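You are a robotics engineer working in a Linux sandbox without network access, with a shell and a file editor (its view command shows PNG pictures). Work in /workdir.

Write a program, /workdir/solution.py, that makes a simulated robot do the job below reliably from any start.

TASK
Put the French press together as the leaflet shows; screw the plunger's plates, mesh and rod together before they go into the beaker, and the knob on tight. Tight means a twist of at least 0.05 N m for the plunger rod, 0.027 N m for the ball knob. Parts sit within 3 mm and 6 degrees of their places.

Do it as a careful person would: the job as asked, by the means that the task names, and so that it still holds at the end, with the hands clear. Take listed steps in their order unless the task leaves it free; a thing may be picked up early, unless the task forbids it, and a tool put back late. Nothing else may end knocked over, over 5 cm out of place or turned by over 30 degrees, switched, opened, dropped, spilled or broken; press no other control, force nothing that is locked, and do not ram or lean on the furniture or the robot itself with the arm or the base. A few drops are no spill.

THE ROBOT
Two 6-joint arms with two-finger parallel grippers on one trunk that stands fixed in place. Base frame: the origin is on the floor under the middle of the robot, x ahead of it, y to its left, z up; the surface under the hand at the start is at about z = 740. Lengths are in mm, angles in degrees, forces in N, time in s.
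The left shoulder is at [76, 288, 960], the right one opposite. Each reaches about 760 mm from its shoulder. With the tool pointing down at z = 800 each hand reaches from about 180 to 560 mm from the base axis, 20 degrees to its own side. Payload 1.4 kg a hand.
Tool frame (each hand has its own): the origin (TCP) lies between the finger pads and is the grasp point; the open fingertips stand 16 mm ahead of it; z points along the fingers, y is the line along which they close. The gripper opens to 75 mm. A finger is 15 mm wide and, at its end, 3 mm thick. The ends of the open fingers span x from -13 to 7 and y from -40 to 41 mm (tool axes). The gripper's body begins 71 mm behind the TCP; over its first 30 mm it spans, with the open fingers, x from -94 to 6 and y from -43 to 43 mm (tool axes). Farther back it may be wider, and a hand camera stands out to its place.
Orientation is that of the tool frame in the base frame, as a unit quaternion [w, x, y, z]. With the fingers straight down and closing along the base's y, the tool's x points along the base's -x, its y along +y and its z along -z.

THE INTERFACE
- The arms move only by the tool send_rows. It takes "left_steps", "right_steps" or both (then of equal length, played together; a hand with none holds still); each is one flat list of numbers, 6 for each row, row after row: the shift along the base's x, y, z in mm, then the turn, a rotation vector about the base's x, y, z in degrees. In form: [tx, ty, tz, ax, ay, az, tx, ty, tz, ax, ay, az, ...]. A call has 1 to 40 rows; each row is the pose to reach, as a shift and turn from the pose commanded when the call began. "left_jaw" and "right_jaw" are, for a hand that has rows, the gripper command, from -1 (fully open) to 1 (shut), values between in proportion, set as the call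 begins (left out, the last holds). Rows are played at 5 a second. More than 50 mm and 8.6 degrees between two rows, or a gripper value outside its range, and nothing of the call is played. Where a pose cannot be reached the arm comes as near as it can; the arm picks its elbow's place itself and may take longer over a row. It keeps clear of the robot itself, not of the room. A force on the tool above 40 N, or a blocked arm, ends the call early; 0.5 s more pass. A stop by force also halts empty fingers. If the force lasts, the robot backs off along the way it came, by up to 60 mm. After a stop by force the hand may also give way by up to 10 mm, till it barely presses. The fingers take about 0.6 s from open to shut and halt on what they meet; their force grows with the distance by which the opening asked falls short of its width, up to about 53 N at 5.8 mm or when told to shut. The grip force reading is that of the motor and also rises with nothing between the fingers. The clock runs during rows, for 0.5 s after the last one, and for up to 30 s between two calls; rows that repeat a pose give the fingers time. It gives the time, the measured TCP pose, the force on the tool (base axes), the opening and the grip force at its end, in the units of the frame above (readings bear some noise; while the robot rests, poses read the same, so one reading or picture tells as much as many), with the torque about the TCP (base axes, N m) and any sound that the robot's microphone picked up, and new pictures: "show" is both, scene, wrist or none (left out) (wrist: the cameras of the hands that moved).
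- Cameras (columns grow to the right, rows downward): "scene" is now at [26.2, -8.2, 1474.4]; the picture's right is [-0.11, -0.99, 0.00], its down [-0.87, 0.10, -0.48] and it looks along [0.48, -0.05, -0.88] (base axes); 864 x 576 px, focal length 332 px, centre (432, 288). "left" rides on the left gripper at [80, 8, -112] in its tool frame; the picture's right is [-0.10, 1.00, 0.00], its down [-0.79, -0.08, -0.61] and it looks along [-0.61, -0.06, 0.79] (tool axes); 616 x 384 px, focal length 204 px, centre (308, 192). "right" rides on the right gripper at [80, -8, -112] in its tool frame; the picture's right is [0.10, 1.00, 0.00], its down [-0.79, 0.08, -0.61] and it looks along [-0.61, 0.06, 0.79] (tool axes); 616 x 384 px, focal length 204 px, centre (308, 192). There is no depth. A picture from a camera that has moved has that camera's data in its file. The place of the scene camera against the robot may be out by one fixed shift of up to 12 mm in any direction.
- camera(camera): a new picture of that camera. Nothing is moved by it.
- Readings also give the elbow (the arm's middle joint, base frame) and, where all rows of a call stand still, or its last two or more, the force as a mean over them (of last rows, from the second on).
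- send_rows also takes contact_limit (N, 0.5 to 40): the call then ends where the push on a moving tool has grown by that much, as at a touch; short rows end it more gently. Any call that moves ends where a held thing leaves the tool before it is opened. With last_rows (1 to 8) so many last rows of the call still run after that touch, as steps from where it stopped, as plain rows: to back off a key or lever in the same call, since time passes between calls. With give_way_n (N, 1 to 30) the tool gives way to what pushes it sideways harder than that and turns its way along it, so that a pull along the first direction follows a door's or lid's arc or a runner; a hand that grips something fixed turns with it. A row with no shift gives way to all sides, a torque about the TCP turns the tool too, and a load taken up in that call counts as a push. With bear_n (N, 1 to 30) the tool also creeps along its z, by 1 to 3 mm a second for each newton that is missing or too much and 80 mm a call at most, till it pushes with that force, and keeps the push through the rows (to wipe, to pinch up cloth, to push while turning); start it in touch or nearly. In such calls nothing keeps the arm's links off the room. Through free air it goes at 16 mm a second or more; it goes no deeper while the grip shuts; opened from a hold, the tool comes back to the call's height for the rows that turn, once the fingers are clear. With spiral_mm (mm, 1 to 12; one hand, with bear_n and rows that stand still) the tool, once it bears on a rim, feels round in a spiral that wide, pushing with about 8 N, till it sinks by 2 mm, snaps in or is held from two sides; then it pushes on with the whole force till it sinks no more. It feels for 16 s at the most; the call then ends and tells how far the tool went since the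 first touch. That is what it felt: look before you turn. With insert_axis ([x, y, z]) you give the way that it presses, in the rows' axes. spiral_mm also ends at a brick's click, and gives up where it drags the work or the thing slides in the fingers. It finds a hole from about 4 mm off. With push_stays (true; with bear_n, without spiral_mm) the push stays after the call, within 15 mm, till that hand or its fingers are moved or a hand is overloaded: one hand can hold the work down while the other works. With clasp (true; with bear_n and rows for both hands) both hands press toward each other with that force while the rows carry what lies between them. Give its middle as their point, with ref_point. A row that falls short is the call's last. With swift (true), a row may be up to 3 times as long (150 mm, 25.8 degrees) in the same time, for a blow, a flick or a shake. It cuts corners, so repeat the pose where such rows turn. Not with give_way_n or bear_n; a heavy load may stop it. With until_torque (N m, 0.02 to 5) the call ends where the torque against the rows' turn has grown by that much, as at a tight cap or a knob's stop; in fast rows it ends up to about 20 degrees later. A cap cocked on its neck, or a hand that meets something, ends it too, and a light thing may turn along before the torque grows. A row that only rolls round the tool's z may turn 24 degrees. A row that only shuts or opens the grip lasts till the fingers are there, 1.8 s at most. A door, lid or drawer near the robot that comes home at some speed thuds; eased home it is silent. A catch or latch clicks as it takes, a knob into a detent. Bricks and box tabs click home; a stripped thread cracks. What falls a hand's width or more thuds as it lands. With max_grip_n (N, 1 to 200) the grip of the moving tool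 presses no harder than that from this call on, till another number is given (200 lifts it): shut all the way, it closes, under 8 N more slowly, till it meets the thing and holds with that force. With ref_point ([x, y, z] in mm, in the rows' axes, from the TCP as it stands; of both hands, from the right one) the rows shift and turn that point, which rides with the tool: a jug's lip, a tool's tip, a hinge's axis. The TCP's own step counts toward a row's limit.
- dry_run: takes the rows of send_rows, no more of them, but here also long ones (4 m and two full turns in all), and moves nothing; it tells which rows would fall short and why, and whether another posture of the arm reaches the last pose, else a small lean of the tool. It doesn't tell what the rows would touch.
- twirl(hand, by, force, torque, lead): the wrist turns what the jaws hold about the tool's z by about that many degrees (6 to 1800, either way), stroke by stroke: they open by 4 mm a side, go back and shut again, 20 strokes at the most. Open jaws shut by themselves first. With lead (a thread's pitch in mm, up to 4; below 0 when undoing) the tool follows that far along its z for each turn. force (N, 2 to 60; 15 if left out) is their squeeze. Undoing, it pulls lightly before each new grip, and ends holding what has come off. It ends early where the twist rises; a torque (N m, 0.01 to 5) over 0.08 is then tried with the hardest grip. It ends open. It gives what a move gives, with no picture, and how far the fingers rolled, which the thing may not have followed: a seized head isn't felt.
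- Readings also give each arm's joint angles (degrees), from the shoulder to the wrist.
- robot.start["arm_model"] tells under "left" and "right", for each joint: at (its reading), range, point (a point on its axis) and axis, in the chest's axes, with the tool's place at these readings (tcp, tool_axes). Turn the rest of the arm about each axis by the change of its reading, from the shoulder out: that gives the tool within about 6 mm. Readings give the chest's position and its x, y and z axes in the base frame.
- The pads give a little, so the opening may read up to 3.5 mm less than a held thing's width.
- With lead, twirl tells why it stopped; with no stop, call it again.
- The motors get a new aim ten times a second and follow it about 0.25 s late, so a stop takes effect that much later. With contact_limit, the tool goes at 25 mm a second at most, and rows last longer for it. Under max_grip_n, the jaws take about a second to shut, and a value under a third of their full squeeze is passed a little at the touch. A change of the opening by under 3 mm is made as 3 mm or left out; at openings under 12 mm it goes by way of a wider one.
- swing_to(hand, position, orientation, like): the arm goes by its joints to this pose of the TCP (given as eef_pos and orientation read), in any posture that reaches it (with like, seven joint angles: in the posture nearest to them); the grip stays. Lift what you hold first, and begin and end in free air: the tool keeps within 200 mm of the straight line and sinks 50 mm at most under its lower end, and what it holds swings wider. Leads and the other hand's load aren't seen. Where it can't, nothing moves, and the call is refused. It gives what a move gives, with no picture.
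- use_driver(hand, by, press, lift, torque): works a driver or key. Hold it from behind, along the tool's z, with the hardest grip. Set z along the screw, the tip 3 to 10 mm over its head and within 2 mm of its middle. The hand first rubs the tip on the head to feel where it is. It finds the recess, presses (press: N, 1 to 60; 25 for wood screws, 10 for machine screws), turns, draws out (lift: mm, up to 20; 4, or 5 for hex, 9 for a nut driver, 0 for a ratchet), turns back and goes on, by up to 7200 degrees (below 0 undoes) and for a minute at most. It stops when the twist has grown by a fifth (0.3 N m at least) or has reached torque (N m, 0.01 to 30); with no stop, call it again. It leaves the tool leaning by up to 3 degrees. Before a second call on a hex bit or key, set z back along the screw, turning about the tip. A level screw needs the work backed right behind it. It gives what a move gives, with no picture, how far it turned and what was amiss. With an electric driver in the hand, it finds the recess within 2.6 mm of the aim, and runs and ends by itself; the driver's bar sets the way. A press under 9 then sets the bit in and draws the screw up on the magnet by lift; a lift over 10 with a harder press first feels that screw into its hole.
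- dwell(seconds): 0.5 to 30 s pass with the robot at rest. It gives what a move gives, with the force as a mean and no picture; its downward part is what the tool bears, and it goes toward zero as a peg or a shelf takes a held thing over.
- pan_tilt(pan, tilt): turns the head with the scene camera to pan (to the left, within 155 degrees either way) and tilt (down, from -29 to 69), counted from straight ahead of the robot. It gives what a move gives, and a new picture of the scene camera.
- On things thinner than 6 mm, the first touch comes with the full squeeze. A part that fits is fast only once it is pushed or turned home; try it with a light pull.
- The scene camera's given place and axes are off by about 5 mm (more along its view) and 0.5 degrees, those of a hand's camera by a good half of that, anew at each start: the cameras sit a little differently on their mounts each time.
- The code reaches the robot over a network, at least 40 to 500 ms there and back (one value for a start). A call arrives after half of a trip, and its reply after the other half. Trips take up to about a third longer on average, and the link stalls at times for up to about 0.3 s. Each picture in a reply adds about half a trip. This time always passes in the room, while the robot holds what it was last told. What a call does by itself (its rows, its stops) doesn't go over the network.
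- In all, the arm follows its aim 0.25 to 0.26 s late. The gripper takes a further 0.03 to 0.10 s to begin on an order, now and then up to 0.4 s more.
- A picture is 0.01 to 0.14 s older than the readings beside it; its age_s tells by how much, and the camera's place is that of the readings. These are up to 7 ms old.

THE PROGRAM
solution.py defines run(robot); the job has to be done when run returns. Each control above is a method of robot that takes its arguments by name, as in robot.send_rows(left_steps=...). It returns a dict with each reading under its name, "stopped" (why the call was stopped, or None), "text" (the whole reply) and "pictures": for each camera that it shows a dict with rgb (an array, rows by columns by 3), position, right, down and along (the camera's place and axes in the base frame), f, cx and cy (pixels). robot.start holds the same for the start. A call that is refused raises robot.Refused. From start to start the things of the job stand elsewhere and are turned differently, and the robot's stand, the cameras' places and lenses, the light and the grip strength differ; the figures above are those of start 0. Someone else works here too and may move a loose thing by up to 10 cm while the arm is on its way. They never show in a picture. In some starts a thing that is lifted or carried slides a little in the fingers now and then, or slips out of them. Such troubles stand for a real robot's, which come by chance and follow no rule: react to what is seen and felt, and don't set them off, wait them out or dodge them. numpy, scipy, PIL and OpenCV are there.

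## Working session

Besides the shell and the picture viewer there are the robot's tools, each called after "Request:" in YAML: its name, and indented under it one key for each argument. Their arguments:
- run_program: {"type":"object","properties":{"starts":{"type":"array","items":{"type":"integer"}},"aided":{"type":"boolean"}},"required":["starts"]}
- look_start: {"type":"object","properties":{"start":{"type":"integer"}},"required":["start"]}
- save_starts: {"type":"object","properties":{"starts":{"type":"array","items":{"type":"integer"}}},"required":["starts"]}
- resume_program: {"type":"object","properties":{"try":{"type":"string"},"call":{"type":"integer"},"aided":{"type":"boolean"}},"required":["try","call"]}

Start 0 reads:
t: 0.0
left_eef_pos: [249.2, 115.9, 1033.2]
left_orientation: [0.01, 0.001, 1.0, -0.014]
left_contact_force: [-0.1, 0.1, 0.1]
left_moment: [-0.06, -0.03, -0.01]
left_opening: 75.0
left_grasp_force: 0.1
left_joint angles: [38.0, 4.8, 0.0, 87.2, 86.0, 89.5, 37.9]
left_elbow: [93.1, 274.1, 1223.0]
right_eef_pos: [290.2, -165.0, 1023.6]
right_orientation: [0.0, 0.0, 1.0, 0.003]
right_contact_force: [-0.3, -0.6, -0.7]
right_moment: [-0.01, -0.03, 0.0]
right_opening: 75.0
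right_grasp_force: 0.1
right_joint angles: [26.0, 7.9, 0.0, 86.2, 85.8, 89.7, 26.0]
right_elbow: [110.8, -274.9, 1222.0]
chest position: [-0.0, -0.0, 959.8]
chest axes: [[1.0, 0.0004, 0.0], [-0.0004, 1.0, 0.0], [0.0, 0.0, 1.0]]
head pan, tilt: [-6.5, 61.3]
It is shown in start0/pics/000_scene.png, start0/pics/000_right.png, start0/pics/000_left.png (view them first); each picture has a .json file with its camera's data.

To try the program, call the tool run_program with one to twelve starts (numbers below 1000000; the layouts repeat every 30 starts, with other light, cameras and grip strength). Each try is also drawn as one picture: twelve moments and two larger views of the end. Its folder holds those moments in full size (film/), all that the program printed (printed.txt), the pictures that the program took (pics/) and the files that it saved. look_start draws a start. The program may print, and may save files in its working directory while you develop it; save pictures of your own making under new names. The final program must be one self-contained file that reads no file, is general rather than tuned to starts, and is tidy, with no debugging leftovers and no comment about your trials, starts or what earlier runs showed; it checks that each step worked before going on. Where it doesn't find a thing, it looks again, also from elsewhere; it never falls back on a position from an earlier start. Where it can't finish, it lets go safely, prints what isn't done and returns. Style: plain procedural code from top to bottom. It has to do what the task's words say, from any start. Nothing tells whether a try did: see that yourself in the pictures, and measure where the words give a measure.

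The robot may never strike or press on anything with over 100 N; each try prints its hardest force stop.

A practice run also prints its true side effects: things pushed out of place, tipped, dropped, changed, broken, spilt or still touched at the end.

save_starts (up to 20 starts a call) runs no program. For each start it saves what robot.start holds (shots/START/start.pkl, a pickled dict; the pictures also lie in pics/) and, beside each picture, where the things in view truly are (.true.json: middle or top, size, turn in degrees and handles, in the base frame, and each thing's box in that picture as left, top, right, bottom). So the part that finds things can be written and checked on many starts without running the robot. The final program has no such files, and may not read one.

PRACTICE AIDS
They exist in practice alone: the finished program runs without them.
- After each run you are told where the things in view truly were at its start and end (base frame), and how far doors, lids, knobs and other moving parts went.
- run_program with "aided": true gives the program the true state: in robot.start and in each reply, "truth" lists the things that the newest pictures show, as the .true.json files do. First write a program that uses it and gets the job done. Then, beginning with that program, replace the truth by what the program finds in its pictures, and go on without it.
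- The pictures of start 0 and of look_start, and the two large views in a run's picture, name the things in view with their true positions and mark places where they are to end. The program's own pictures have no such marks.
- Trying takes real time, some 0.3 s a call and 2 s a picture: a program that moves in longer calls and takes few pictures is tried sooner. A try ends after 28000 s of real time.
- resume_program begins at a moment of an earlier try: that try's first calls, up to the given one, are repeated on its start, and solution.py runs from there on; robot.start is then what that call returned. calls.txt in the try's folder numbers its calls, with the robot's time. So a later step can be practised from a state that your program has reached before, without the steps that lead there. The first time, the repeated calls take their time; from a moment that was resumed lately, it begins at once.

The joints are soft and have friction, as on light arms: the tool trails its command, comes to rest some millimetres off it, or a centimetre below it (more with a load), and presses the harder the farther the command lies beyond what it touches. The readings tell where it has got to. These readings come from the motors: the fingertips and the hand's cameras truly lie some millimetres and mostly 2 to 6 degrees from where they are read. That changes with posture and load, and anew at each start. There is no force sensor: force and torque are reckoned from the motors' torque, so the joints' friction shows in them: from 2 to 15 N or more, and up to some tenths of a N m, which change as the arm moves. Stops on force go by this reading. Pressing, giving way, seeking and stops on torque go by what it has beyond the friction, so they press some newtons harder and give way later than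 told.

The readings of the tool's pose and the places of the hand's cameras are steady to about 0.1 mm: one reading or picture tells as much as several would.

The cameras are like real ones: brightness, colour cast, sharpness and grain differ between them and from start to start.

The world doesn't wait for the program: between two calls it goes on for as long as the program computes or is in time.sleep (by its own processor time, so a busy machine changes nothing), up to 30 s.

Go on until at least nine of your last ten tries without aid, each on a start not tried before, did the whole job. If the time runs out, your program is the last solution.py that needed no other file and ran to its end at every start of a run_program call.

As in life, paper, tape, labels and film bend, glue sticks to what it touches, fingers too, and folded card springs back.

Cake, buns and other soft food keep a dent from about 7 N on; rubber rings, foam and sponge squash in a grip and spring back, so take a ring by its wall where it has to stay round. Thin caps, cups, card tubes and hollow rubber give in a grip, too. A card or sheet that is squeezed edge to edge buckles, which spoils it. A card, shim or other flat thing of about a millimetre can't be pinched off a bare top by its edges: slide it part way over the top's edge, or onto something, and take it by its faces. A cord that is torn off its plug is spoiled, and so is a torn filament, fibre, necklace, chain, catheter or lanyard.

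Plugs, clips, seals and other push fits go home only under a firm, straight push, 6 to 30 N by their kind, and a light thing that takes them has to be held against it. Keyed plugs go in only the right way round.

```bash
cd /workdir && ls -laR . | head -50 && cat start0/pics/*.json; nproc; free -g; python3 -V; pip list 2>/dev/null
```

```text
.:
total 16
drwxr-xr-x  4 agent agent 4096 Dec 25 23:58 .
drwxr-xr-x 22 root  root  4096 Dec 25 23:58 ..
drwxr-xr-x  2 agent agent 4096 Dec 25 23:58 pics
drwxr-xr-x  3 agent agent 4096 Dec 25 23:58 start0

./pics:
total 8
drwxr-xr-x 2 agent agent 4096 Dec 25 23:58 .
drwxr-xr-x 4 agent agent 4096 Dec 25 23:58 ..

./start0:
total 12
drwxr-xr-x 3 agent agent 4096 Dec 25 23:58 .
drwxr-xr-x 4 agent agent 4096 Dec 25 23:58 ..
drwxr-xr-x 2 agent agent 4096 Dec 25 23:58 pics

./start0/pics:
total 1288
drwxr-xr-x 2 agent agent   4096 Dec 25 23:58 .
drwxr-xr-x 3 agent agent   4096 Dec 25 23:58 ..
-rw-r--r-- 1 agent agent    196 Jan  1  1970 000_left.json
-rw-r--r-- 1 agent agent 275885 Jan  1  1970 000_left.png
-rw-r--r-- 1 agent agent    194 Jan  1  1970 000_right.json
-rw-r--r-- 1 agent agent 316879 Jan  1  1970 000_right.png
-rw-r--r-- 1 agent agent    195 Jan  1  1970 000_scene.json
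-rw-r--r-- 1 agent agent 696786 Jan  1  1970 000_scene.png
{"position": [167.6, 126.0, 1142.3], "right": [0.0993, 0.9947, -0.0257], "down": [0.7735, -0.061, 0.6308], "along": [0.626, -0.0826, -0.7755], "f": 203.6, "cx": 308.0, "cy": 192.0, "age_s": 0.077}{"position": [211.5, -173.1, 1135.2], "right": [-0.098, 0.9952, 0.0058], "down": [0.7863, 0.0737, 0.6134], "along": [0.61, 0.0647, -0.7898], "f": 203.6, "cx": 308.0, "cy": 192.0, "age_s": 0.078}{"position": [26.2, -8.2, 1474.4], "right": [-0.1126, -0.9936, 0.0], "down": [-0.8717, 0.0988, -0.4799], "along": [0.4769, -0.0541, -0.8773], "f": 332.2, "cx": 432.0, "cy": 288.0, "age_s": 0.078}2
               total        used        free      shared  buff/cache   available
Mem:               3           0           3           0           0           3
Swap:              0           0           0
Python 3.13.15
```

View /workdir/start0/pics/000_scene.png

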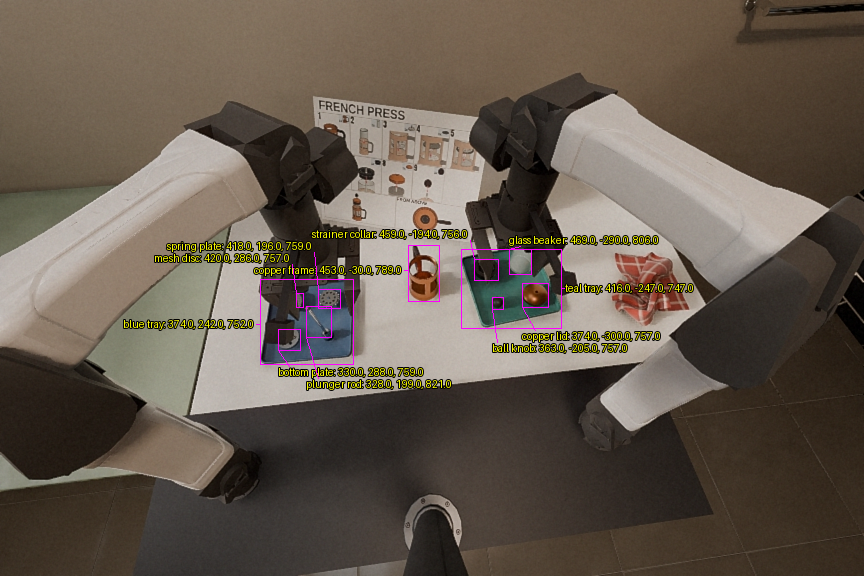

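View /workdir/start0/pics/000_right.png

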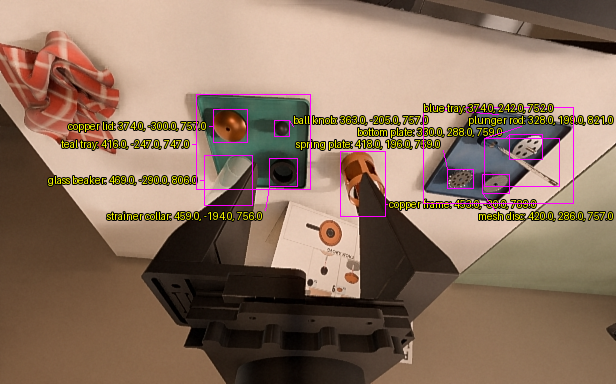

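View /workdir/start0/pics/000_left.png

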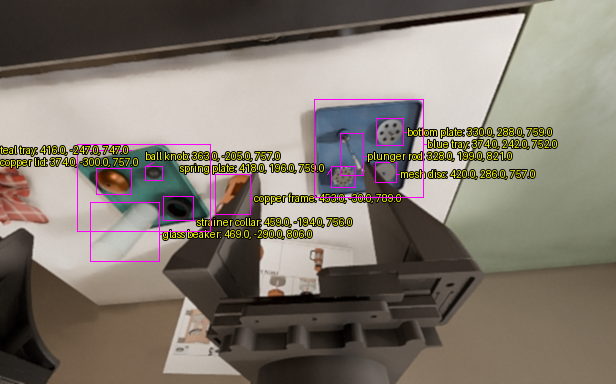

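Request:
save_starts:
  starts: [0,1,2,3,4,5,6,7,8,9,10,11,12,13,14,15,16,17,18,19]

```text
shots/0: start.pkl, pics/000_scene.true.json, pics/000_right.true.json, pics/000_left.true.json
shots/1: start.pkl, pics/000_scene.true.json, pics/000_right.true.json, pics/000_left.true.json
shots/2: start.pkl, pics/000_scene.true.json, pics/000_right.true.json, pics/000_left.true.json
shots/3: start.pkl, pics/000_scene.true.json, pics/000_right.true.json, pics/000_left.true.json
shots/4: start.pkl, pics/000_scene.true.json, pics/000_right.true.json, pics/000_left.true.json
shots/5: start.pkl, pics/000_scene.true.json, pics/000_right.true.json, pics/000_left.true.json
shots/6: start.pkl, pics/000_scene.true.json, pics/000_right.true.json, pics/000_left.true.json
shots/7: start.pkl, pics/000_scene.true.json, pics/000_right.true.json, pics/000_left.true.json
shots/8: start.pkl, pics/000_scene.true.json, pics/000_right.true.json, pics/000_left.true.json
shots/9: start.pkl, pics/000_scene.true.json, pics/000_right.true.json, pics/000_left.true.json
shots/10: start.pkl, pics/000_scene.true.json, pics/000_right.true.json, pics/000_left.true.json
shots/11: start.pkl, pics/000_scene.true.json, pics/000_right.true.json, pics/000_left.true.json
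shots/12: start.pkl, pics/000_scene.true.json, pics/000_right.true.json, pics/000_left.true.json
shots/13: start.pkl, pics/000_scene.true.json, pics/000_right.true.json, pics/000_left.true.json
shots/14: start.pkl, pics/000_scene.true.json, pics/000_right.true.json, pics/000_left.true.json
shots/15: start.pkl, pics/000_scene.true.json, pics/000_right.true.json, pics/000_left.true.json
shots/16: start.pkl, pics/000_scene.true.json, pics/000_right.true.json, pics/000_left.true.json
shots/17: start.pkl, pics/000_scene.true.json, pics/000_right.true.json, pics/000_left.true.json
shots/18: start.pkl, pics/000_scene.true.json, pics/000_right.true.json, pics/000_left.true.json
shots/19: start.pkl, pics/000_scene.true.json, pics/000_right.true.json, pics/000_left.true.json
```

Request:
look_start:
  start: 1

```text
t: 0.0
left_eef_pos: [271.8, 31.7, 983.0]
left_orientation: [0.003, 0.001, 1.0, 0.0]
left_contact_force: [0.2, 0.4, -1.0]
left_moment: [-0.04, -0.02, -0.04]
left_opening: 75.0
left_grasp_force: 0.0
left_joint angles: [46.5, 21.9, 0.0, 77.7, 80.2, 90.2, 46.3]
left_elbow: [141.1, 214.0, 1205.1]
right_eef_pos: [309.5, -243.9, 982.5]
right_orientation: [0.001, -0.001, 1.0, 0.003]
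right_contact_force: [-0.4, 0.1, 0.4]
right_moment: [0.0, -0.01, -0.02]
right_opening: 75.0
right_grasp_force: 0.0
right_joint angles: [10.6, 5.6, 0.0, 98.1, 76.1, 89.6, 10.6]
right_elbow: [104.9, -291.9, 1222.8]
chest position: [0.1, -0.0, 959.9]
chest axes: [[1.0, 0.0004, 0.0], [-0.0004, 1.0, 0.0], [0.0, 0.0, 1.0]]
head pan, tilt: [-15.7, 54.6]
pictures: runs/002_start1/pics/000_scene.png, runs/002_start1/pics/000_right.png, runs/002_start1/pics/000_left.png
```

```bash
cd /workdir && ls -R shots/0 runs; cat shots/0/pics/000_scene.true.json; python3 -c "
import pickle
s=pickle.load(open('shots/0/start.pkl','rb'))
for k,v in s.items():
    if k=='pictures':
        for c,p in v.items(): print(c,{a:(b.shape if hasattr(b,'shape') and b.ndim==3 else b) for a,b in p.items()})
    else: print(k,repr(v))
"; python3 -c "
import cv2,scipy,numpy,PIL;print(cv2.__version__,scipy.__version__,numpy.__version__,PIL.__version__)
import matplotlib"
```

```text
runs:
002_start1

runs/002_start1:
pics

runs/002_start1/pics:
000_left.json
000_left.png
000_right.json
000_right.png
000_scene.json
000_scene.png

shots/0:
pics
start.pkl

shots/0/pics:
000_left.json
000_left.png
000_left.true.json
000_right.json
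000_right.png
000_right.true.json
000_scene.json
000_scene.png
000_scene.true.json
{"time_s": 0.0, "things": [{"name": "copper frame", "centre": [453.0, -30.0, 789.0], "size": [116.0, 74.0, 98.0], "yaw": 11.0, "tilt": 0, "foot_top_z": [740.0, 838.0], "handles": [[500.0, -20.0, 796.0]], "box": [408, 245, 439, 301]}, {"name": "glass beaker", "centre": [469.0, -290.0, 806.0], "size": [60.0, 60.0, 125.0], "yaw": -84.0, "tilt": 0, "foot_top_z": [744.0, 869.0], "box": [509, 249, 531, 274]}, {"name": "bottom plate", "centre": [330.0, 288.0, 759.0], "size": [50.0, 50.0, 30.0], "yaw": -91.0, "tilt": 0, "foot_top_z": [744.0, 774.0], "box": [278, 329, 300, 350]}, {"name": "mesh disc", "centre": [420.0, 286.0, 757.0], "size": [52.0, 49.0, 2.0], "yaw": -91.0, "tilt": 0, "foot_top_z": [756.0, 758.0], "box": [296, 293, 303, 307]}, {"name": "spring plate", "centre": [418.0, 196.0, 759.0], "size": [52.0, 52.0, 6.0], "yaw": -91.0, "tilt": 0, "foot_top_z": [756.0, 762.0], "box": [318, 289, 340, 308]}, {"name": "strainer collar", "centre": [459.0, -194.0, 756.0], "size": [60.0, 60.0, 25.0], "yaw": -84.0, "tilt": 0, "foot_top_z": [744.0, 769.0], "box": [474, 259, 498, 280]}, {"name": "copper lid", "centre": [374.0, -300.0, 757.0], "size": [60.0, 57.0, 27.0], "yaw": -84.0, "tilt": 0, "foot_top_z": [744.0, 771.0], "box": [522, 283, 548, 307]}, {"name": "plunger rod", "centre": [328.0, 199.0, 821.0], "size": [14.0, 14.0, 155.0], "yaw": -91.0, "tilt": 0, "foot_top_z": [744.0, 899.0], "box": [306, 306, 331, 337]}, {"name": "ball knob", "centre": [363.0, -205.0, 757.0], "size": [28.0, 28.0, 26.0], "yaw": -84.0, "tilt": 0, "foot_top_z": [744.0, 770.0], "box": [492, 297, 503, 309]}, {"name": "teal tray", "centre": [416.0, -247.0, 747.0], "size": [200.0, 200.0, 14.0], "yaw": -84.0, "tilt": 0, "foot_top_z":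 [740.0, 754.0], "box": [461, 249, 561, 328]}, {"name": "blue tray", "centre": [374.0, 242.0, 752.0], "size": [200.0, 200.0, 24.0], "yaw": -91.0, "tilt": 0, "foot_top_z": [740.0, 764.0], "box": [260, 279, 353, 364]}]}stopped None
text 't: 0.0\nleft_eef_pos: [249.2, 115.9, 1033.2]\nleft_orientation: [0.01, 0.001, 1.0, -0.014]\nleft_contact_force: [-0.1, 0.1, 0.1]\nleft_moment: [-0.06, -0.03, -0.01]\nleft_opening: 75.0\nleft_grasp_force: 0.1\nleft_joint angles: [38.0, 4.8, 0.0, 87.2, 86.0, 89.5, 37.9]\nleft_elbow: [93.1, 274.1, 1223.0]\nright_eef_pos: [290.2, -165.0, 1023.6]\nright_orientation: [0.0, 0.0, 1.0, 0.003]\nright_contact_force: [-0.3, -0.6, -0.7]\nright_moment: [-0.01, -0.03, 0.0]\nright_opening: 75.0\nright_grasp_force: 0.1\nright_joint angles: [26.0, 7.9, 0.0, 86.2, 85.8, 89.7, 26.0]\nright_elbow: [110.8, -274.9, 1222.0]\nchest position: [-0.0, -0.0, 959.8]\nchest axes: [[1.0, 0.0004, 0.0], [-0.0004, 1.0, 0.0], [0.0, 0.0, 1.0]]\nhead pan, tilt: [-6.5, 61.3]'
t 0.0
left_eef_pos [249.2, 115.9, 1033.2]
left_orientation [0.01, 0.001, 1.0, -0.014]
left_contact_force [-0.1, 0.1, 0.1]
left_moment [-0.06, -0.03, -0.01]
left_opening 75.0
left_grasp_force 0.1
left_joint angles [38.0, 4.8, 0.0, 87.2, 86.0, 89.5, 37.9]
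left_elbow [93.1, 274.1, 1223.0]
right_eef_pos [290.2, -165.0, 1023.6]
right_orientation [0.0, 0.0, 1.0, 0.003]
right_contact_force [-0.3, -0.6, -0.7]
right_moment [-0.01, -0.03, 0.0]
right_opening 75.0
right_grasp_force 0.1
right_joint angles [26.0, 7.9, 0.0, 86.2, 85.8, 89.7, 26.0]
right_elbow [110.8, -274.9, 1222.0]
chest position [-0.0, -0.0, 959.8]
chest axes [[1.0, 0.0004, 0.0], [-0.0004, 1.0, 0.0], [0.0, 0.0, 1.0]]
head pan, tilt [-6.5, 61.3]
scene {'position': array([  26.2,   -8.2, 1474.4]), 'right': array([-0.1126, -0.9936,  0.    ]), 'down': array([-0.8717,  0.0988, -0.4799]), 'along': array([ 0.4769, -0.0541, -0.8773]), 'f': 332.2, 'cx': 432.0, 'cy': 288.0, 'age_s': 0.078, 'rgb': (576, 864, 3)}
right {'position': array([ 211.5, -173.1, 1135.2]), 'right': array([-0.098 ,  0.9952,  0.0058]), 'down': array([0.7863, 0.0737, 0.6134]), 'along': array([ 0.61  ,  0.0647, -0.7898]), 'f': 203.6, 'cx': 308.0, 'cy': 192.0, 'age_s': 0.078, 'rgb': (384, 616, 3)}
left {'position': array([ 167.6,  126. , 1142.3]), 'right': array([ 0.0993,  0.9947, -0.0257]), 'down': array([ 0.7735, -0.061 ,  0.6308]), 'along': array([ 0.626 , -0.0826, -0.7755]), 'f': 203.6, 'cx': 308.0, 'cy': 192.0, 'age_s': 0.077, 'rgb': (384, 616, 3)}
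arm_model {'left': {'at': [38.02, 4.82, 0.0, 87.21, 86.04, 89.46, 37.89], 'range': [[-148.0, 173.0], [-88.0, 118.0], [0.0, 0.0], [2.0, 175.0], [-88.0, 88.0], [2.0, 178.0], [-118.0, 118.0]], 'point': [[60.0, 300.0, -40.9], [75.7, 287.7, 0.0], [75.7, 287.7, 0.0], [93.2, 274.0, 263.1], [287.8, 121.9, 314.3], [320.9, 96.1, 241.7], [290.5, 119.4, 205.1]], 'axis': [[0.0, 0.0, -1.0], [0.6159, 0.7878, 0.0], [0.0, 0.0, 0.0], [0.6159, 0.7878, 0.0], [0.6159, 0.7878, 0.0], [0.7874, -0.6155, 0.0336], [-0.0207, 0.0281, 0.9994]], 'slides': [False, False, False, False, False, False, False], 'tcp': [249.2, 115.8, 73.2], 'tool_axes': [[-0.9998, 0.002, -0.0207], [0.0026, 0.9996, -0.0281], [0.0207, -0.0281, -0.9994]]}, 'right': {'at': [26.03, 7.89, 0.0, 86.17, 85.78, 89.71, 26.05], 'range': [[-148.0, 173.0], [-88.0, 118.0], [0.0, 0.0], [2.0, 175.0], [-88.0, 88.0], [2.0, 178.0], [-118.0, 118.0]], 'point': [[60.0, -300.0, -40.9], [78.0, -291.2, 0.0], [78.0, -291.2, 0.0], [110.5, -275.3, 261.5], [333.9, -166.2, 304.0], [369.6, -148.8, 230.1], [334.2, -165.9, 194.7]], 'axis': [[0.0, 0.0, 1.0], [-0.4388, 0.8986, 0.0], [0.0, 0.0, 0.0], [-0.4388, 0.8986, 0.0], [-0.4388, 0.8986, 0.0], [-0.8986, -0.4388, -0.003], [0.0004, 0.0059, -1.0]], 'slides': [False, False, False, False, False, False, False], 'tcp': [290.2, -165.1, 63.7], 'tool_axes': [[-1.0, 0.0003, -0.0004], [0.0003, 1.0, 0.0059], [0.0004, 0.0059, -1.0]]}}
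4.12.0 1.16.1 2.3.5 12.3.0Traceback (most recent call last):
  File "<string>", line 3, in <module>
    import matplotlib
ModuleNotFoundError: No module named 'matplotlib'
```

View /workdir/runs/002_start1/pics/000_scene.png

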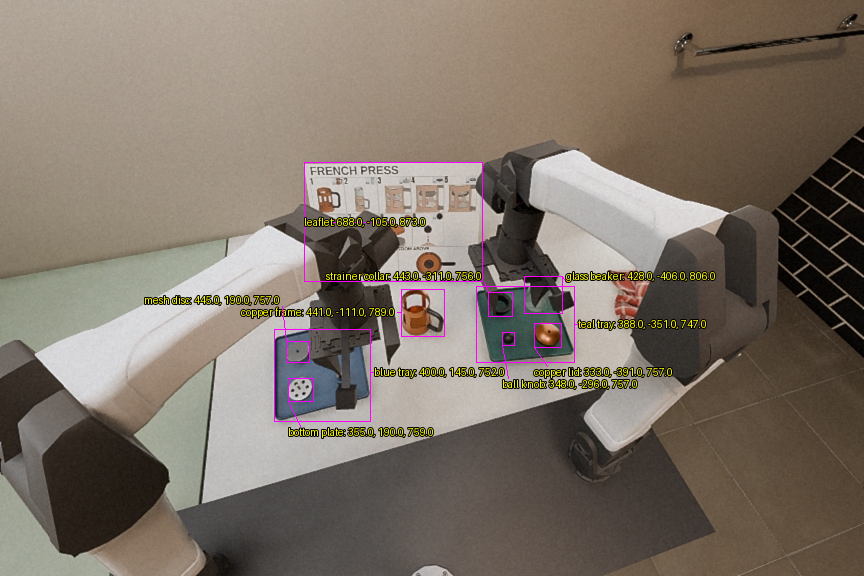

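Request:
save_starts:
  starts: [20,21,22,23,24,25,26,27,28,29]

```text
shots/20: start.pkl, pics/000_scene.true.json, pics/000_right.true.json, pics/000_left.true.json
shots/21: start.pkl, pics/000_scene.true.json, pics/000_right.true.json, pics/000_left.true.json
shots/22: start.pkl, pics/000_scene.true.json, pics/000_right.true.json, pics/000_left.true.json
shots/23: start.pkl, pics/000_scene.true.json, pics/000_right.true.json, pics/000_left.true.json
shots/24: start.pkl, pics/000_scene.true.json, pics/000_right.true.json, pics/000_left.true.json
shots/25: start.pkl, pics/000_scene.true.json, pics/000_right.true.json, pics/000_left.true.json
shots/26: start.pkl, pics/000_scene.true.json, pics/000_right.true.json, pics/000_left.true.json
shots/27: start.pkl, pics/000_scene.true.json, pics/000_right.true.json, pics/000_left.true.json
shots/28: start.pkl, pics/000_scene.true.json, pics/000_right.true.json, pics/000_left.true.json
shots/29: start.pkl, pics/000_scene.true.json, pics/000_right.true.json, pics/000_left.true.json
```

```bash
cd /workdir && mkdir -p tools view && cat > tools/tab.py <<'E'
import json,glob,pickle
for s in range(30):
    T={}
    for c in ['scene','left','right']:
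        try:
            for t in json.load(open(f'shots/{s}/pics/000_{c}.true.json'))['things']: T[t['name']]=t
        except Exception as e: pass
    st=pickle.load(open(f'shots/{s}/start.pkl','rb'))
    print('==',s,st['left_eef_pos'],st['right_eef_pos'],st['head pan, tilt'],[round(p['f'],1) for p in st['pictures'].values()])
    print('  '+'; '.join(f"{n}:{[int(x) for x in t['centre']]} y{t['yaw']:.0f} s{[int(x) for x in t['size']]}" for n,t in sorted(T.items())))
E
sleep 5; python3 tools/tab.py
```

```text
== 0 [249.2, 115.9, 1033.2] [290.2, -165.0, 1023.6] [-6.5, 61.3] [332.2, 203.6, 203.6]
  ball knob:[363, -205, 757] y-84 s[28, 28, 26]; blue tray:[374, 242, 752] y-91 s[200, 200, 24]; bottom plate:[330, 288, 759] y-91 s[50, 50, 30]; copper frame:[453, -30, 789] y11 s[116, 74, 98]; copper lid:[374, -300, 757] y-84 s[60, 57, 27]; glass beaker:[469, -290, 806] y-84 s[60, 60, 125]; mesh disc:[420, 286, 757] y-91 s[52, 49, 2]; plunger rod:[328, 199, 821] y-91 s[14, 14, 155]; spring plate:[418, 196, 759] y-91 s[52, 52, 6]; strainer collar:[459, -194, 756] y-84 s[60, 60, 25]; teal tray:[416, -247, 747] y-84 s[200, 200, 14]
== 1 [271.8, 31.7, 983.0] [309.5, -243.9, 982.5] [-15.7, 54.6] [340.9, 203.6, 203.6]
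  ball knob:[348, -296, 757] y-99 s[28, 28, 26]; blue tray:[400, 145, 752] y-90 s[200, 200, 24]; bottom plate:[355, 190, 759] y-90 s[50, 50, 30]; copper frame:[441, -111, 789] y-139 s[116, 74, 98]; copper lid:[333, -391, 757] y-99 s[60, 57, 27]; glass beaker:[428, -406, 806] y-99 s[60, 60, 125]; leaflet:[688, -105, 873] y-104 s[420, 193, 265]; mesh disc:[445, 190, 757] y-90 s[52, 49, 2]; plunger rod:[355, 100, 821] y-90 s[14, 14, 155]; spring plate:[445, 100, 759] y-90 s[52, 52, 6]; strainer collar:[443, -311, 756] y-99 s[60, 60, 25]; teal tray:[388, -351, 747] y-99 s[200, 200, 14]
== 2 [279.8, 442.8, 981.1] [244.0, -482.6, 981.5] [-1.7, 49.0] [411.2, 203.6, 203.6]Traceback (most recent call last):
  File "/workdir/tools/tab.py", line 10, in <module>
    print('  '+'; '.join(f"{n}:{[int(x) for x in t['centre']]} y{t['yaw']:.0f} s{[int(x) for x in t['size']]}" for n,t in sorted(T.items())))
               ~~~~~~~~~^^^^^^^^^^^^^^^^^^^^^^^^^^^^^^^^^^^^^^^^^^^^^^^^^^^^^^^^^^^^^^^^^^^^^^^^^^^^^^^^^^^^^^^^^^^^^^^^^^^^^^^^^^^^^^^^^^^^
  File "/workdir/tools/tab.py", line 10, in <genexpr>
    print('  '+'; '.join(f"{n}:{[int(x) for x in t['centre']]} y{t['yaw']:.0f} s{[int(x) for x in t['size']]}" for n,t in sorted(T.items())))
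                                                                 ~^^^^^^^
KeyError: 'yaw'
```

```bash
cd /workdir && sed -i "s/t\['yaw'\]/t.get('yaw',999)/" tools/tab.py && python3 tools/tab.py; python3 - <<'E'
import cv2,numpy as np
for k in range(3):
    ims=[cv2.resize(cv2.imread(f'shots/{s}/pics/000_scene.png'),(648,432),interpolation=cv2.INTER_AREA) for s in range(k*9+2,k*9+11)]
    cv2.imwrite(f'view/m{k}.png',np.vstack([np.hstack(ims[i*3:i*3+3]) for i in range(3)]))
E
```

```text
== 0 [249.2, 115.9, 1033.2] [290.2, -165.0, 1023.6] [-6.5, 61.3] [332.2, 203.6, 203.6]
  ball knob:[363, -205, 757] y-84 s[28, 28, 26]; blue tray:[374, 242, 752] y-91 s[200, 200, 24]; bottom plate:[330, 288, 759] y-91 s[50, 50, 30]; copper frame:[453, -30, 789] y11 s[116, 74, 98]; copper lid:[374, -300, 757] y-84 s[60, 57, 27]; glass beaker:[469, -290, 806] y-84 s[60, 60, 125]; mesh disc:[420, 286, 757] y-91 s[52, 49, 2]; plunger rod:[328, 199, 821] y-91 s[14, 14, 155]; spring plate:[418, 196, 759] y-91 s[52, 52, 6]; strainer collar:[459, -194, 756] y-84 s[60, 60, 25]; teal tray:[416, -247, 747] y-84 s[200, 200, 14]
== 1 [271.8, 31.7, 983.0] [309.5, -243.9, 982.5] [-15.7, 54.6] [340.9, 203.6, 203.6]
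  ball knob:[348, -296, 757] y-99 s[28, 28, 26]; blue tray:[400, 145, 752] y-90 s[200, 200, 24]; bottom plate:[355, 190, 759] y-90 s[50, 50, 30]; copper frame:[441, -111, 789] y-139 s[116, 74, 98]; copper lid:[333, -391, 757] y-99 s[60, 57, 27]; glass beaker:[428, -406, 806] y-99 s[60, 60, 125]; leaflet:[688, -105, 873] y-104 s[420, 193, 265]; mesh disc:[445, 190, 757] y-90 s[52, 49, 2]; plunger rod:[355, 100, 821] y-90 s[14, 14, 155]; spring plate:[445, 100, 759] y-90 s[52, 52, 6]; strainer collar:[443, -311, 756] y-99 s[60, 60, 25]; teal tray:[388, -351, 747] y-99 s[200, 200, 14]
== 2 [279.8, 442.8, 981.1] [244.0, -482.6, 981.5] [-1.7, 49.0] [411.2, 203.6, 203.6]Traceback (most recent call last):
  File "/workdir/tools/tab.py", line 10, in <module>
    print('  '+'; '.join(f"{n}:{[int(x) for x in t['centre']]} y{t.get('yaw',999):.0f} s{[int(x) for x in t['size']]}" for n,t in sorted(T.items())))
               ~~~~~~~~~^^^^^^^^^^^^^^^^^^^^^^^^^^^^^^^^^^^^^^^^^^^^^^^^^^^^^^^^^^^^^^^^^^^^^^^^^^^^^^^^^^^^^^^^^^^^^^^^^^^^^^^^^^^^^^^^^^^^^^^^^^^^
  File "/workdir/tools/tab.py", line 10, in <genexpr>
    print('  '+'; '.join(f"{n}:{[int(x) for x in t['centre']]} y{t.get('yaw',999):.0f} s{[int(x) for x in t['size']]}" for n,t in sorted(T.items())))
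                                                                                                          ~^^^^^^^^
KeyError: 'size'
```

View /workdir/view/m0.png

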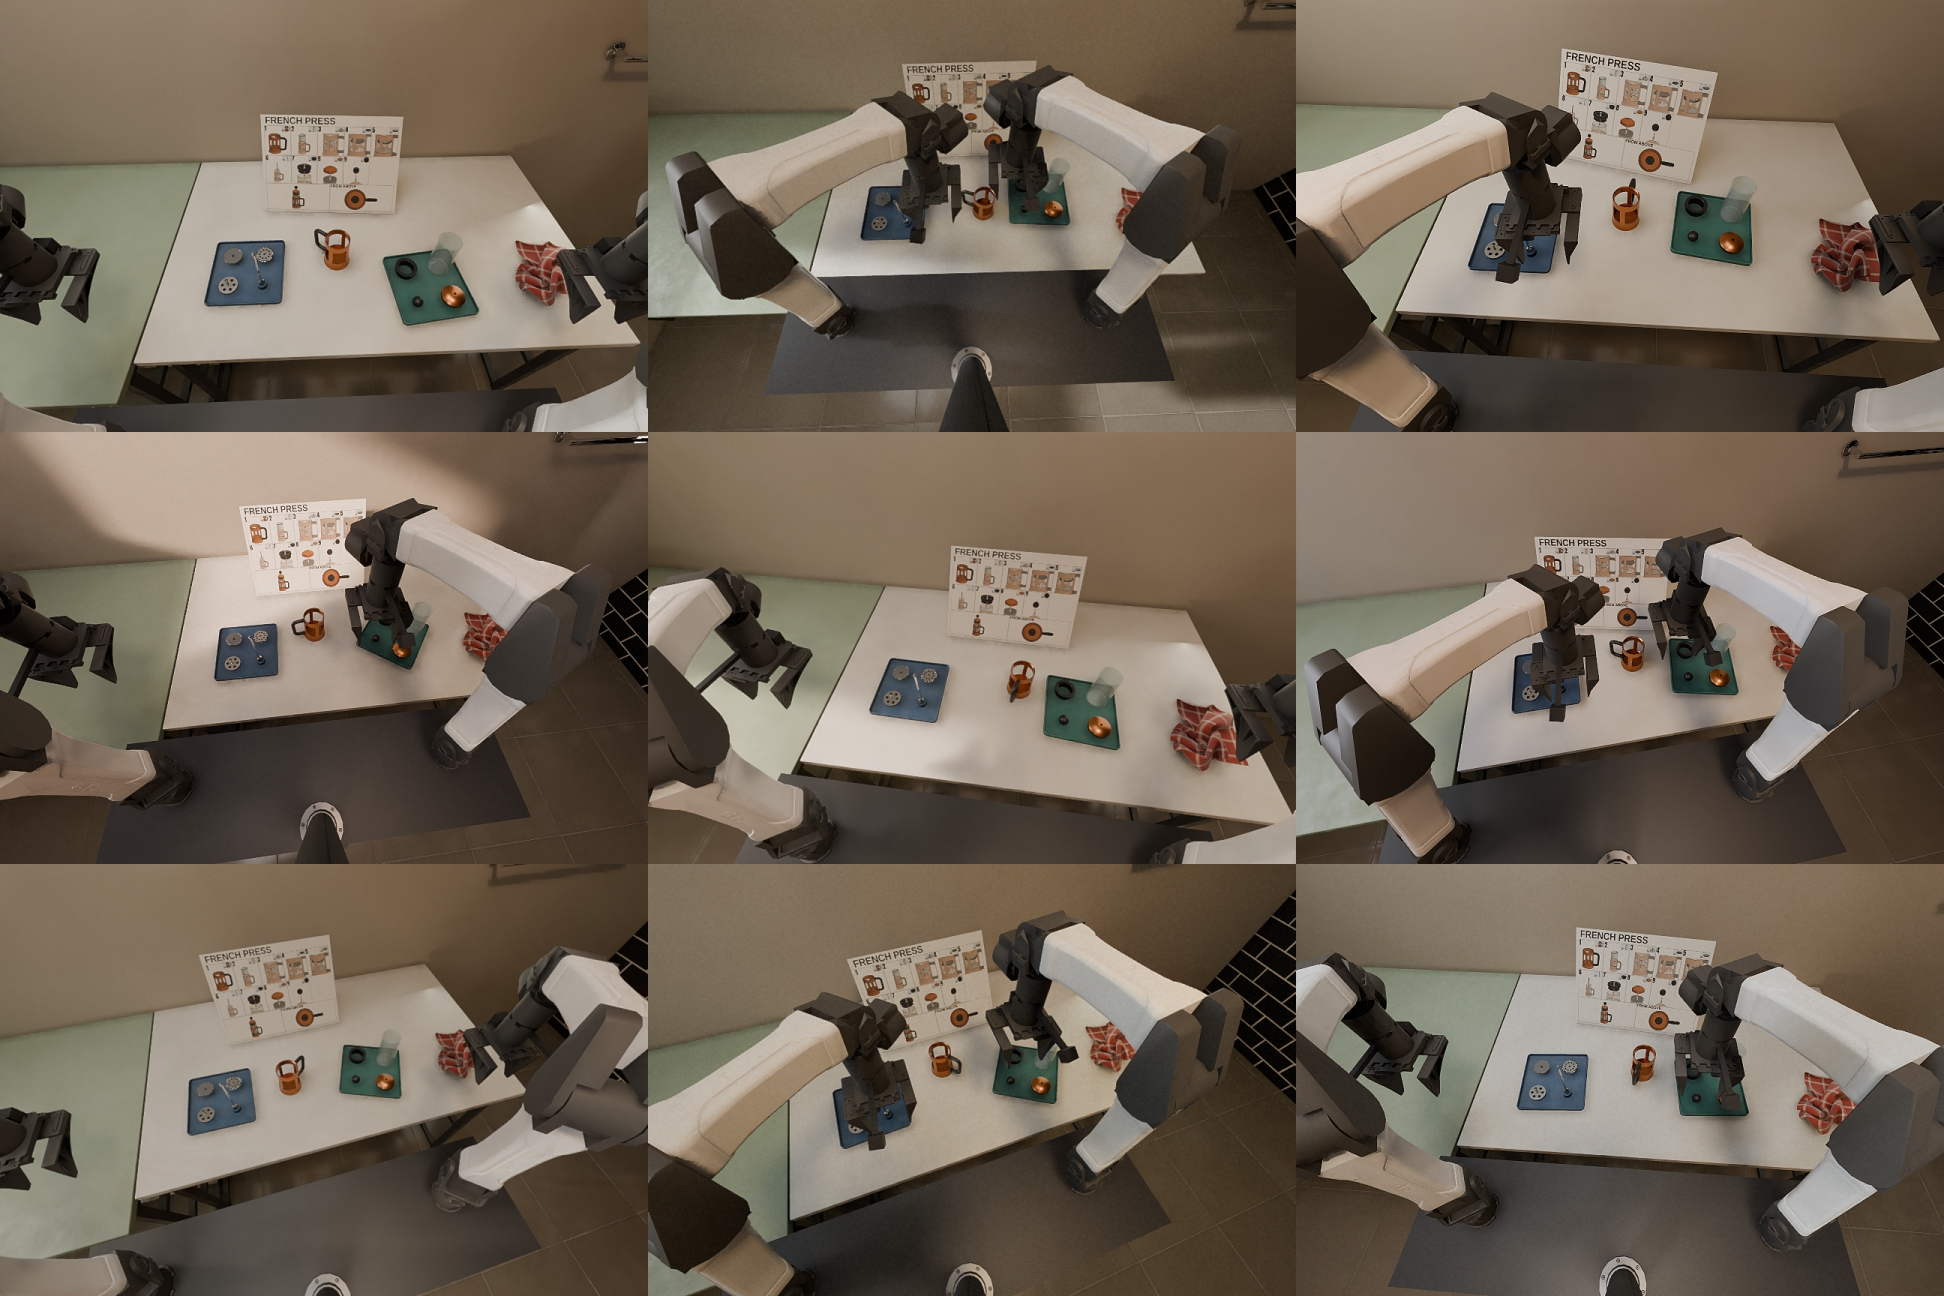

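```bash
cd /workdir && cat > tools/tab.py <<'E'
import json,glob,pickle
names=set()
for s in range(30):
    T={}
    for c in ['scene','left','right']:
        try:
            for t in json.load(open(f'shots/{s}/pics/000_{c}.true.json'))['things']: T[t['name']]=t
        except Exception as e: pass
    st=pickle.load(open(f'shots/{s}/start.pkl','rb'))
    for n,t in T.items():
        if n not in names: names.add(n); print('     NEW',t)
    print(s,[int(x) for x in st['left_eef_pos']],[int(x) for x in st['right_eef_pos']],[round(p['f']) for p in st['pictures'].values()][0],end=' ')
    print('; '.join(f"{n[:6]}:{[int(x) for x in T[n]['centre']]} y{T[n].get('yaw',999):.0f}" for n in ['blue tray','copper frame','teal tray','leaflet'] if n in T))
E
python3 tools/tab.py
```

```text
     NEW {'name': 'copper frame', 'centre': [453.0, -30.0, 789.0], 'size': [116.0, 74.0, 98.0], 'yaw': 11.0, 'tilt': 0, 'foot_top_z': [740.0, 838.0], 'handles': [[500.0, -20.0, 796.0]], 'box': [340, 151, 385, 216]}
     NEW {'name': 'glass beaker', 'centre': [469.0, -290.0, 806.0], 'size': [60.0, 60.0, 125.0], 'yaw': -84.0, 'tilt': 0, 'foot_top_z': [744.0, 869.0], 'box': [204, 155, 252, 205]}
     NEW {'name': 'bottom plate', 'centre': [330.0, 288.0, 759.0], 'size': [50.0, 50.0, 30.0], 'yaw': -91.0, 'tilt': 0, 'foot_top_z': [744.0, 774.0], 'box': [509, 134, 542, 159]}
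     NEW {'name': 'mesh disc', 'centre': [420.0, 286.0, 757.0], 'size': [52.0, 49.0, 2.0], 'yaw': -91.0, 'tilt': 0, 'foot_top_z': [756.0, 758.0], 'box': [482, 174, 509, 193]}
     NEW {'name': 'spring plate', 'centre': [418.0, 196.0, 759.0], 'size': [52.0, 52.0, 6.0], 'yaw': -91.0, 'tilt': 0, 'foot_top_z': [756.0, 762.0], 'box': [447, 169, 473, 188]}
     NEW {'name': 'strainer collar', 'centre': [459.0, -194.0, 756.0], 'size': [60.0, 60.0, 25.0], 'yaw': -84.0, 'tilt': 0, 'foot_top_z': [744.0, 769.0], 'box': [269, 158, 297, 186]}
     NEW {'name': 'copper lid', 'centre': [374.0, -300.0, 757.0], 'size': [60.0, 57.0, 27.0], 'yaw': -84.0, 'tilt': 0, 'foot_top_z': [744.0, 771.0], 'box': [213, 109, 247, 142]}
     NEW {'name': 'plunger rod', 'centre': [328.0, 199.0, 821.0], 'size': [14.0, 14.0, 155.0], 'yaw': -91.0, 'tilt': 0, 'foot_top_z': [744.0, 899.0], 'box': [484, 138, 559, 186]}
     NEW {'name': 'ball knob', 'centre': [363.0, -205.0, 757.0], 'size': [28.0, 28.0, 26.0], 'yaw': -84.0, 'tilt': 0, 'foot_top_z': [744.0, 770.0], 'box': [274, 120, 289, 136]}
     NEW {'name': 'teal tray', 'centre': [416.0, -247.0, 747.0], 'size': [200.0, 200.0, 14.0], 'yaw': -84.0, 'tilt': 0, 'foot_top_z': [740.0, 754.0], 'box': [196, 94, 310, 189]}
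     NEW {'name': 'blue tray', 'centre': [374.0, 242.0, 752.0], 'size': [200.0, 200.0, 24.0], 'yaw': -91.0, 'tilt': 0, 'foot_top_z': [740.0, 764.0], 'box': [423, 107, 573, 203]}
0 [249, 115, 1033] [290, -165, 1023] 332 blue t:[374, 242, 752] y-91; copper:[453, -30, 789] y11; teal t:[416, -247, 747] y-84
     NEW {'name': 'leaflet', 'centre': [688.0, -105.0, 873.0], 'size': [420.0, 193.0, 265.0], 'yaw': -104.0, 'tilt': 0, 'foot_top_z': [740.0, 1005.0], 'box': [269, 211, 455, 384]}
1 [271, 31, 983] [309, -243, 982] 341 blue t:[400, 145, 752] y-90; copper:[441, -111, 789] y-139; teal t:[388, -351, 747] y-99; leafle:[688, -105, 873] y-104
     NEW {'name': 'red napkin', 'centre': [461.0, -626.0, 756.0], 'corners': [[399.0, -721.0, 741.0], [538.0, -719.0, 759.0], [576.0, -598.0, 745.0], [395.0, -558.0, 764.0]], 'top_z': 799.0, 'own_corners': [[426.0, -599.0, 741.0], [473.0, -547.0, 752.0], [559.0, -594.0, 766.0], [399.0, -721.0, 741.0]], 'lies_open': 0.32, 'box': [189, 161, 278, 232]}
2 [279, 442, 981] [244, -482, 981] 411 blue t:[500, 195, 752] y-90; copper:[546, -38, 789] y54; teal t:[441, -295, 747] y-83
3 [261, 78, 982] [314, -110, 982] 323 blue t:[400, 245, 752] y-90; copper:[407, -31, 789] y70; teal t:[441, -240, 747] y-93; leafle:[731, -17, 873] y-89
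4 [296, 150, 982] [272, -446, 979] 445 blue t:[477, 296, 752] y-90; copper:[570, 16, 789] y-14; teal t:[536, -207, 747] y-98
5 [275, 448, 980] [294, -155, 1005] 329 blue t:[450, 195, 752] y-90; copper:[497, -15, 789] y102; teal t:[458, -308, 747] y-126
6 [272, 451, 981] [251, -472, 1014] 377 blue t:[464, 246, 752] y-91; copper:[488, -72, 789] y160; teal t:[454, -256, 747] y-96
7 [270, 39, 983] [333, -210, 982] 351 blue t:[450, 145, 752] y-90; copper:[477, -114, 789] y63; teal t:[414, -350, 747] y-102; leafle:[711, -79, 873] y-101
8 [274, 442, 979] [247, -480, 983] 346 blue t:[503, 193, 752] y-91; copper:[512, -45, 789] y-53; teal t:[483, -303, 747] y-112
9 [269, 48, 982] [304, -249, 1021] 358 blue t:[459, 144, 752] y-87; copper:[513, -117, 789] y-140; teal t:[418, -359, 747] y-121
10 [266, 460, 981] [303, -137, 982] 363 blue t:[440, 244, 752] y-87; copper:[477, -21, 789] y158; teal t:[455, -238, 747] y-87
11 [261, 459, 979] [260, -463, 980] 377 blue t:[538, 245, 752] y-88; copper:[606, -9, 789] y-118; teal t:[550, -255, 747] y-90
12 [272, 1, 983] [341, -288, 982] 334 blue t:[450, 95, 752] y-90; copper:[477, -176, 789] y-55; teal t:[393, -389, 747] y-89
13 [295, 405, 979] [294, -262, 1029] 331 blue t:[486, 142, 752] y-89; copper:[494, -155, 789] y144; teal t:[486, -358, 747] y-95
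14 [302, 142, 983] [315, -107, 982] 380 blue t:[450, 295, 752] y-90; copper:[501, 11, 789] y39; teal t:[454, -202, 747] y-90
15 [276, 445, 981] [247, -479, 980] 431 blue t:[450, 195, 752] y-90; copper:[442, -36, 789] y-109; teal t:[497, -291, 747] y-92
16 [243, 484, 981] [277, -438, 980] 448 blue t:[519, 295, 752] y-92; copper:[568, 74, 789] y113; teal t:[522, -189, 747] y-92
17 [338, 202, 982] [269, -457, 980] 328 blue t:[399, 244, 752] y-88; copper:[489, 40, 789] y-93; teal t:[486, -253, 747] y-99
18 [278, 443, 980] [245, -481, 981] 360 blue t:[450, 195, 752] y-90; copper:[521, -35, 789] y-149; teal t:[448, -307, 747] y-97
19 [263, 77, 983] [241, -485, 981] 418 blue t:[500, 195, 752] y-90; copper:[510, -84, 789] y-75; teal t:[533, -308, 747] y-97
20 [267, 456, 980] [256, -469, 980] 336 blue t:[459, 245, 752] y-92; copper:[529, -41, 789] y22; teal t:[471, -257, 747] y-98
21 [277, 439, 981] [327, -218, 982] 325 blue t:[463, 193, 752] y-88; copper:[466, -29, 789] y41; teal t:[395, -296, 747] y-89
22 [302, 393, 980] [291, -267, 1019] 407 blue t:[400, 145, 752] y-90; copper:[384, -141, 789] y159; teal t:[372, -359, 747] y-83
23 [276, 446, 980] [338, -201, 982] 413 blue t:[450, 195, 752] y-90; copper:[469, -3, 789] y134; teal t:[470, -301, 747] y-92; leafle:[726, -83, 873] y-79
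24 [259, 462, 1009] [265, -462, 980] 377 blue t:[500, 245, 752] y-90; copper:[474, 27, 789] y-151; teal t:[503, -259, 747] y-86
25 [261, 75, 983] [295, -154, 982] 330 blue t:[400, 195, 752] y-90; copper:[427, -74, 789] y151; teal t:[415, -286, 747] y-90; leafle:[646, -67, 873] y-92
26 [270, 43, 982] [235, -490, 1003] 333 blue t:[450, 195, 752] y-90; copper:[451, -78, 789] y68; teal t:[450, -305, 747] y-90
27 [254, 469, 979] [307, -129, 982] 377 blue t:[450, 245, 752] y-90; copper:[531, 46, 789] y81; teal t:[401, -251, 747] y-114
28 [263, 459, 1006] [261, -466, 1023] 340 blue t:[518, 245, 752] y-90; copper:[578, -28, 789] y-58
29 [253, 478, 981] [272, -451, 980] 415 blue t:[500, 295, 752] y-90; copper:[544, 8, 789] y85; teal t:[509, -200, 747] y-83
```

```bash
cd /workdir && python3 - <<'E'
import cv2,numpy as np,json
s=16
T={t['name']:t for t in json.load(open(f'shots/{s}/pics/000_scene.true.json'))['things']}
im=cv2.imread(f'shots/{s}/pics/000_scene.png')
cv2.imwrite('view/a.png',cv2.resize(im[30:430,200:700],None,fx=3.5,fy=3.5,interpolation=cv2.INTER_CUBIC))
E
```

```text
(no output)
```

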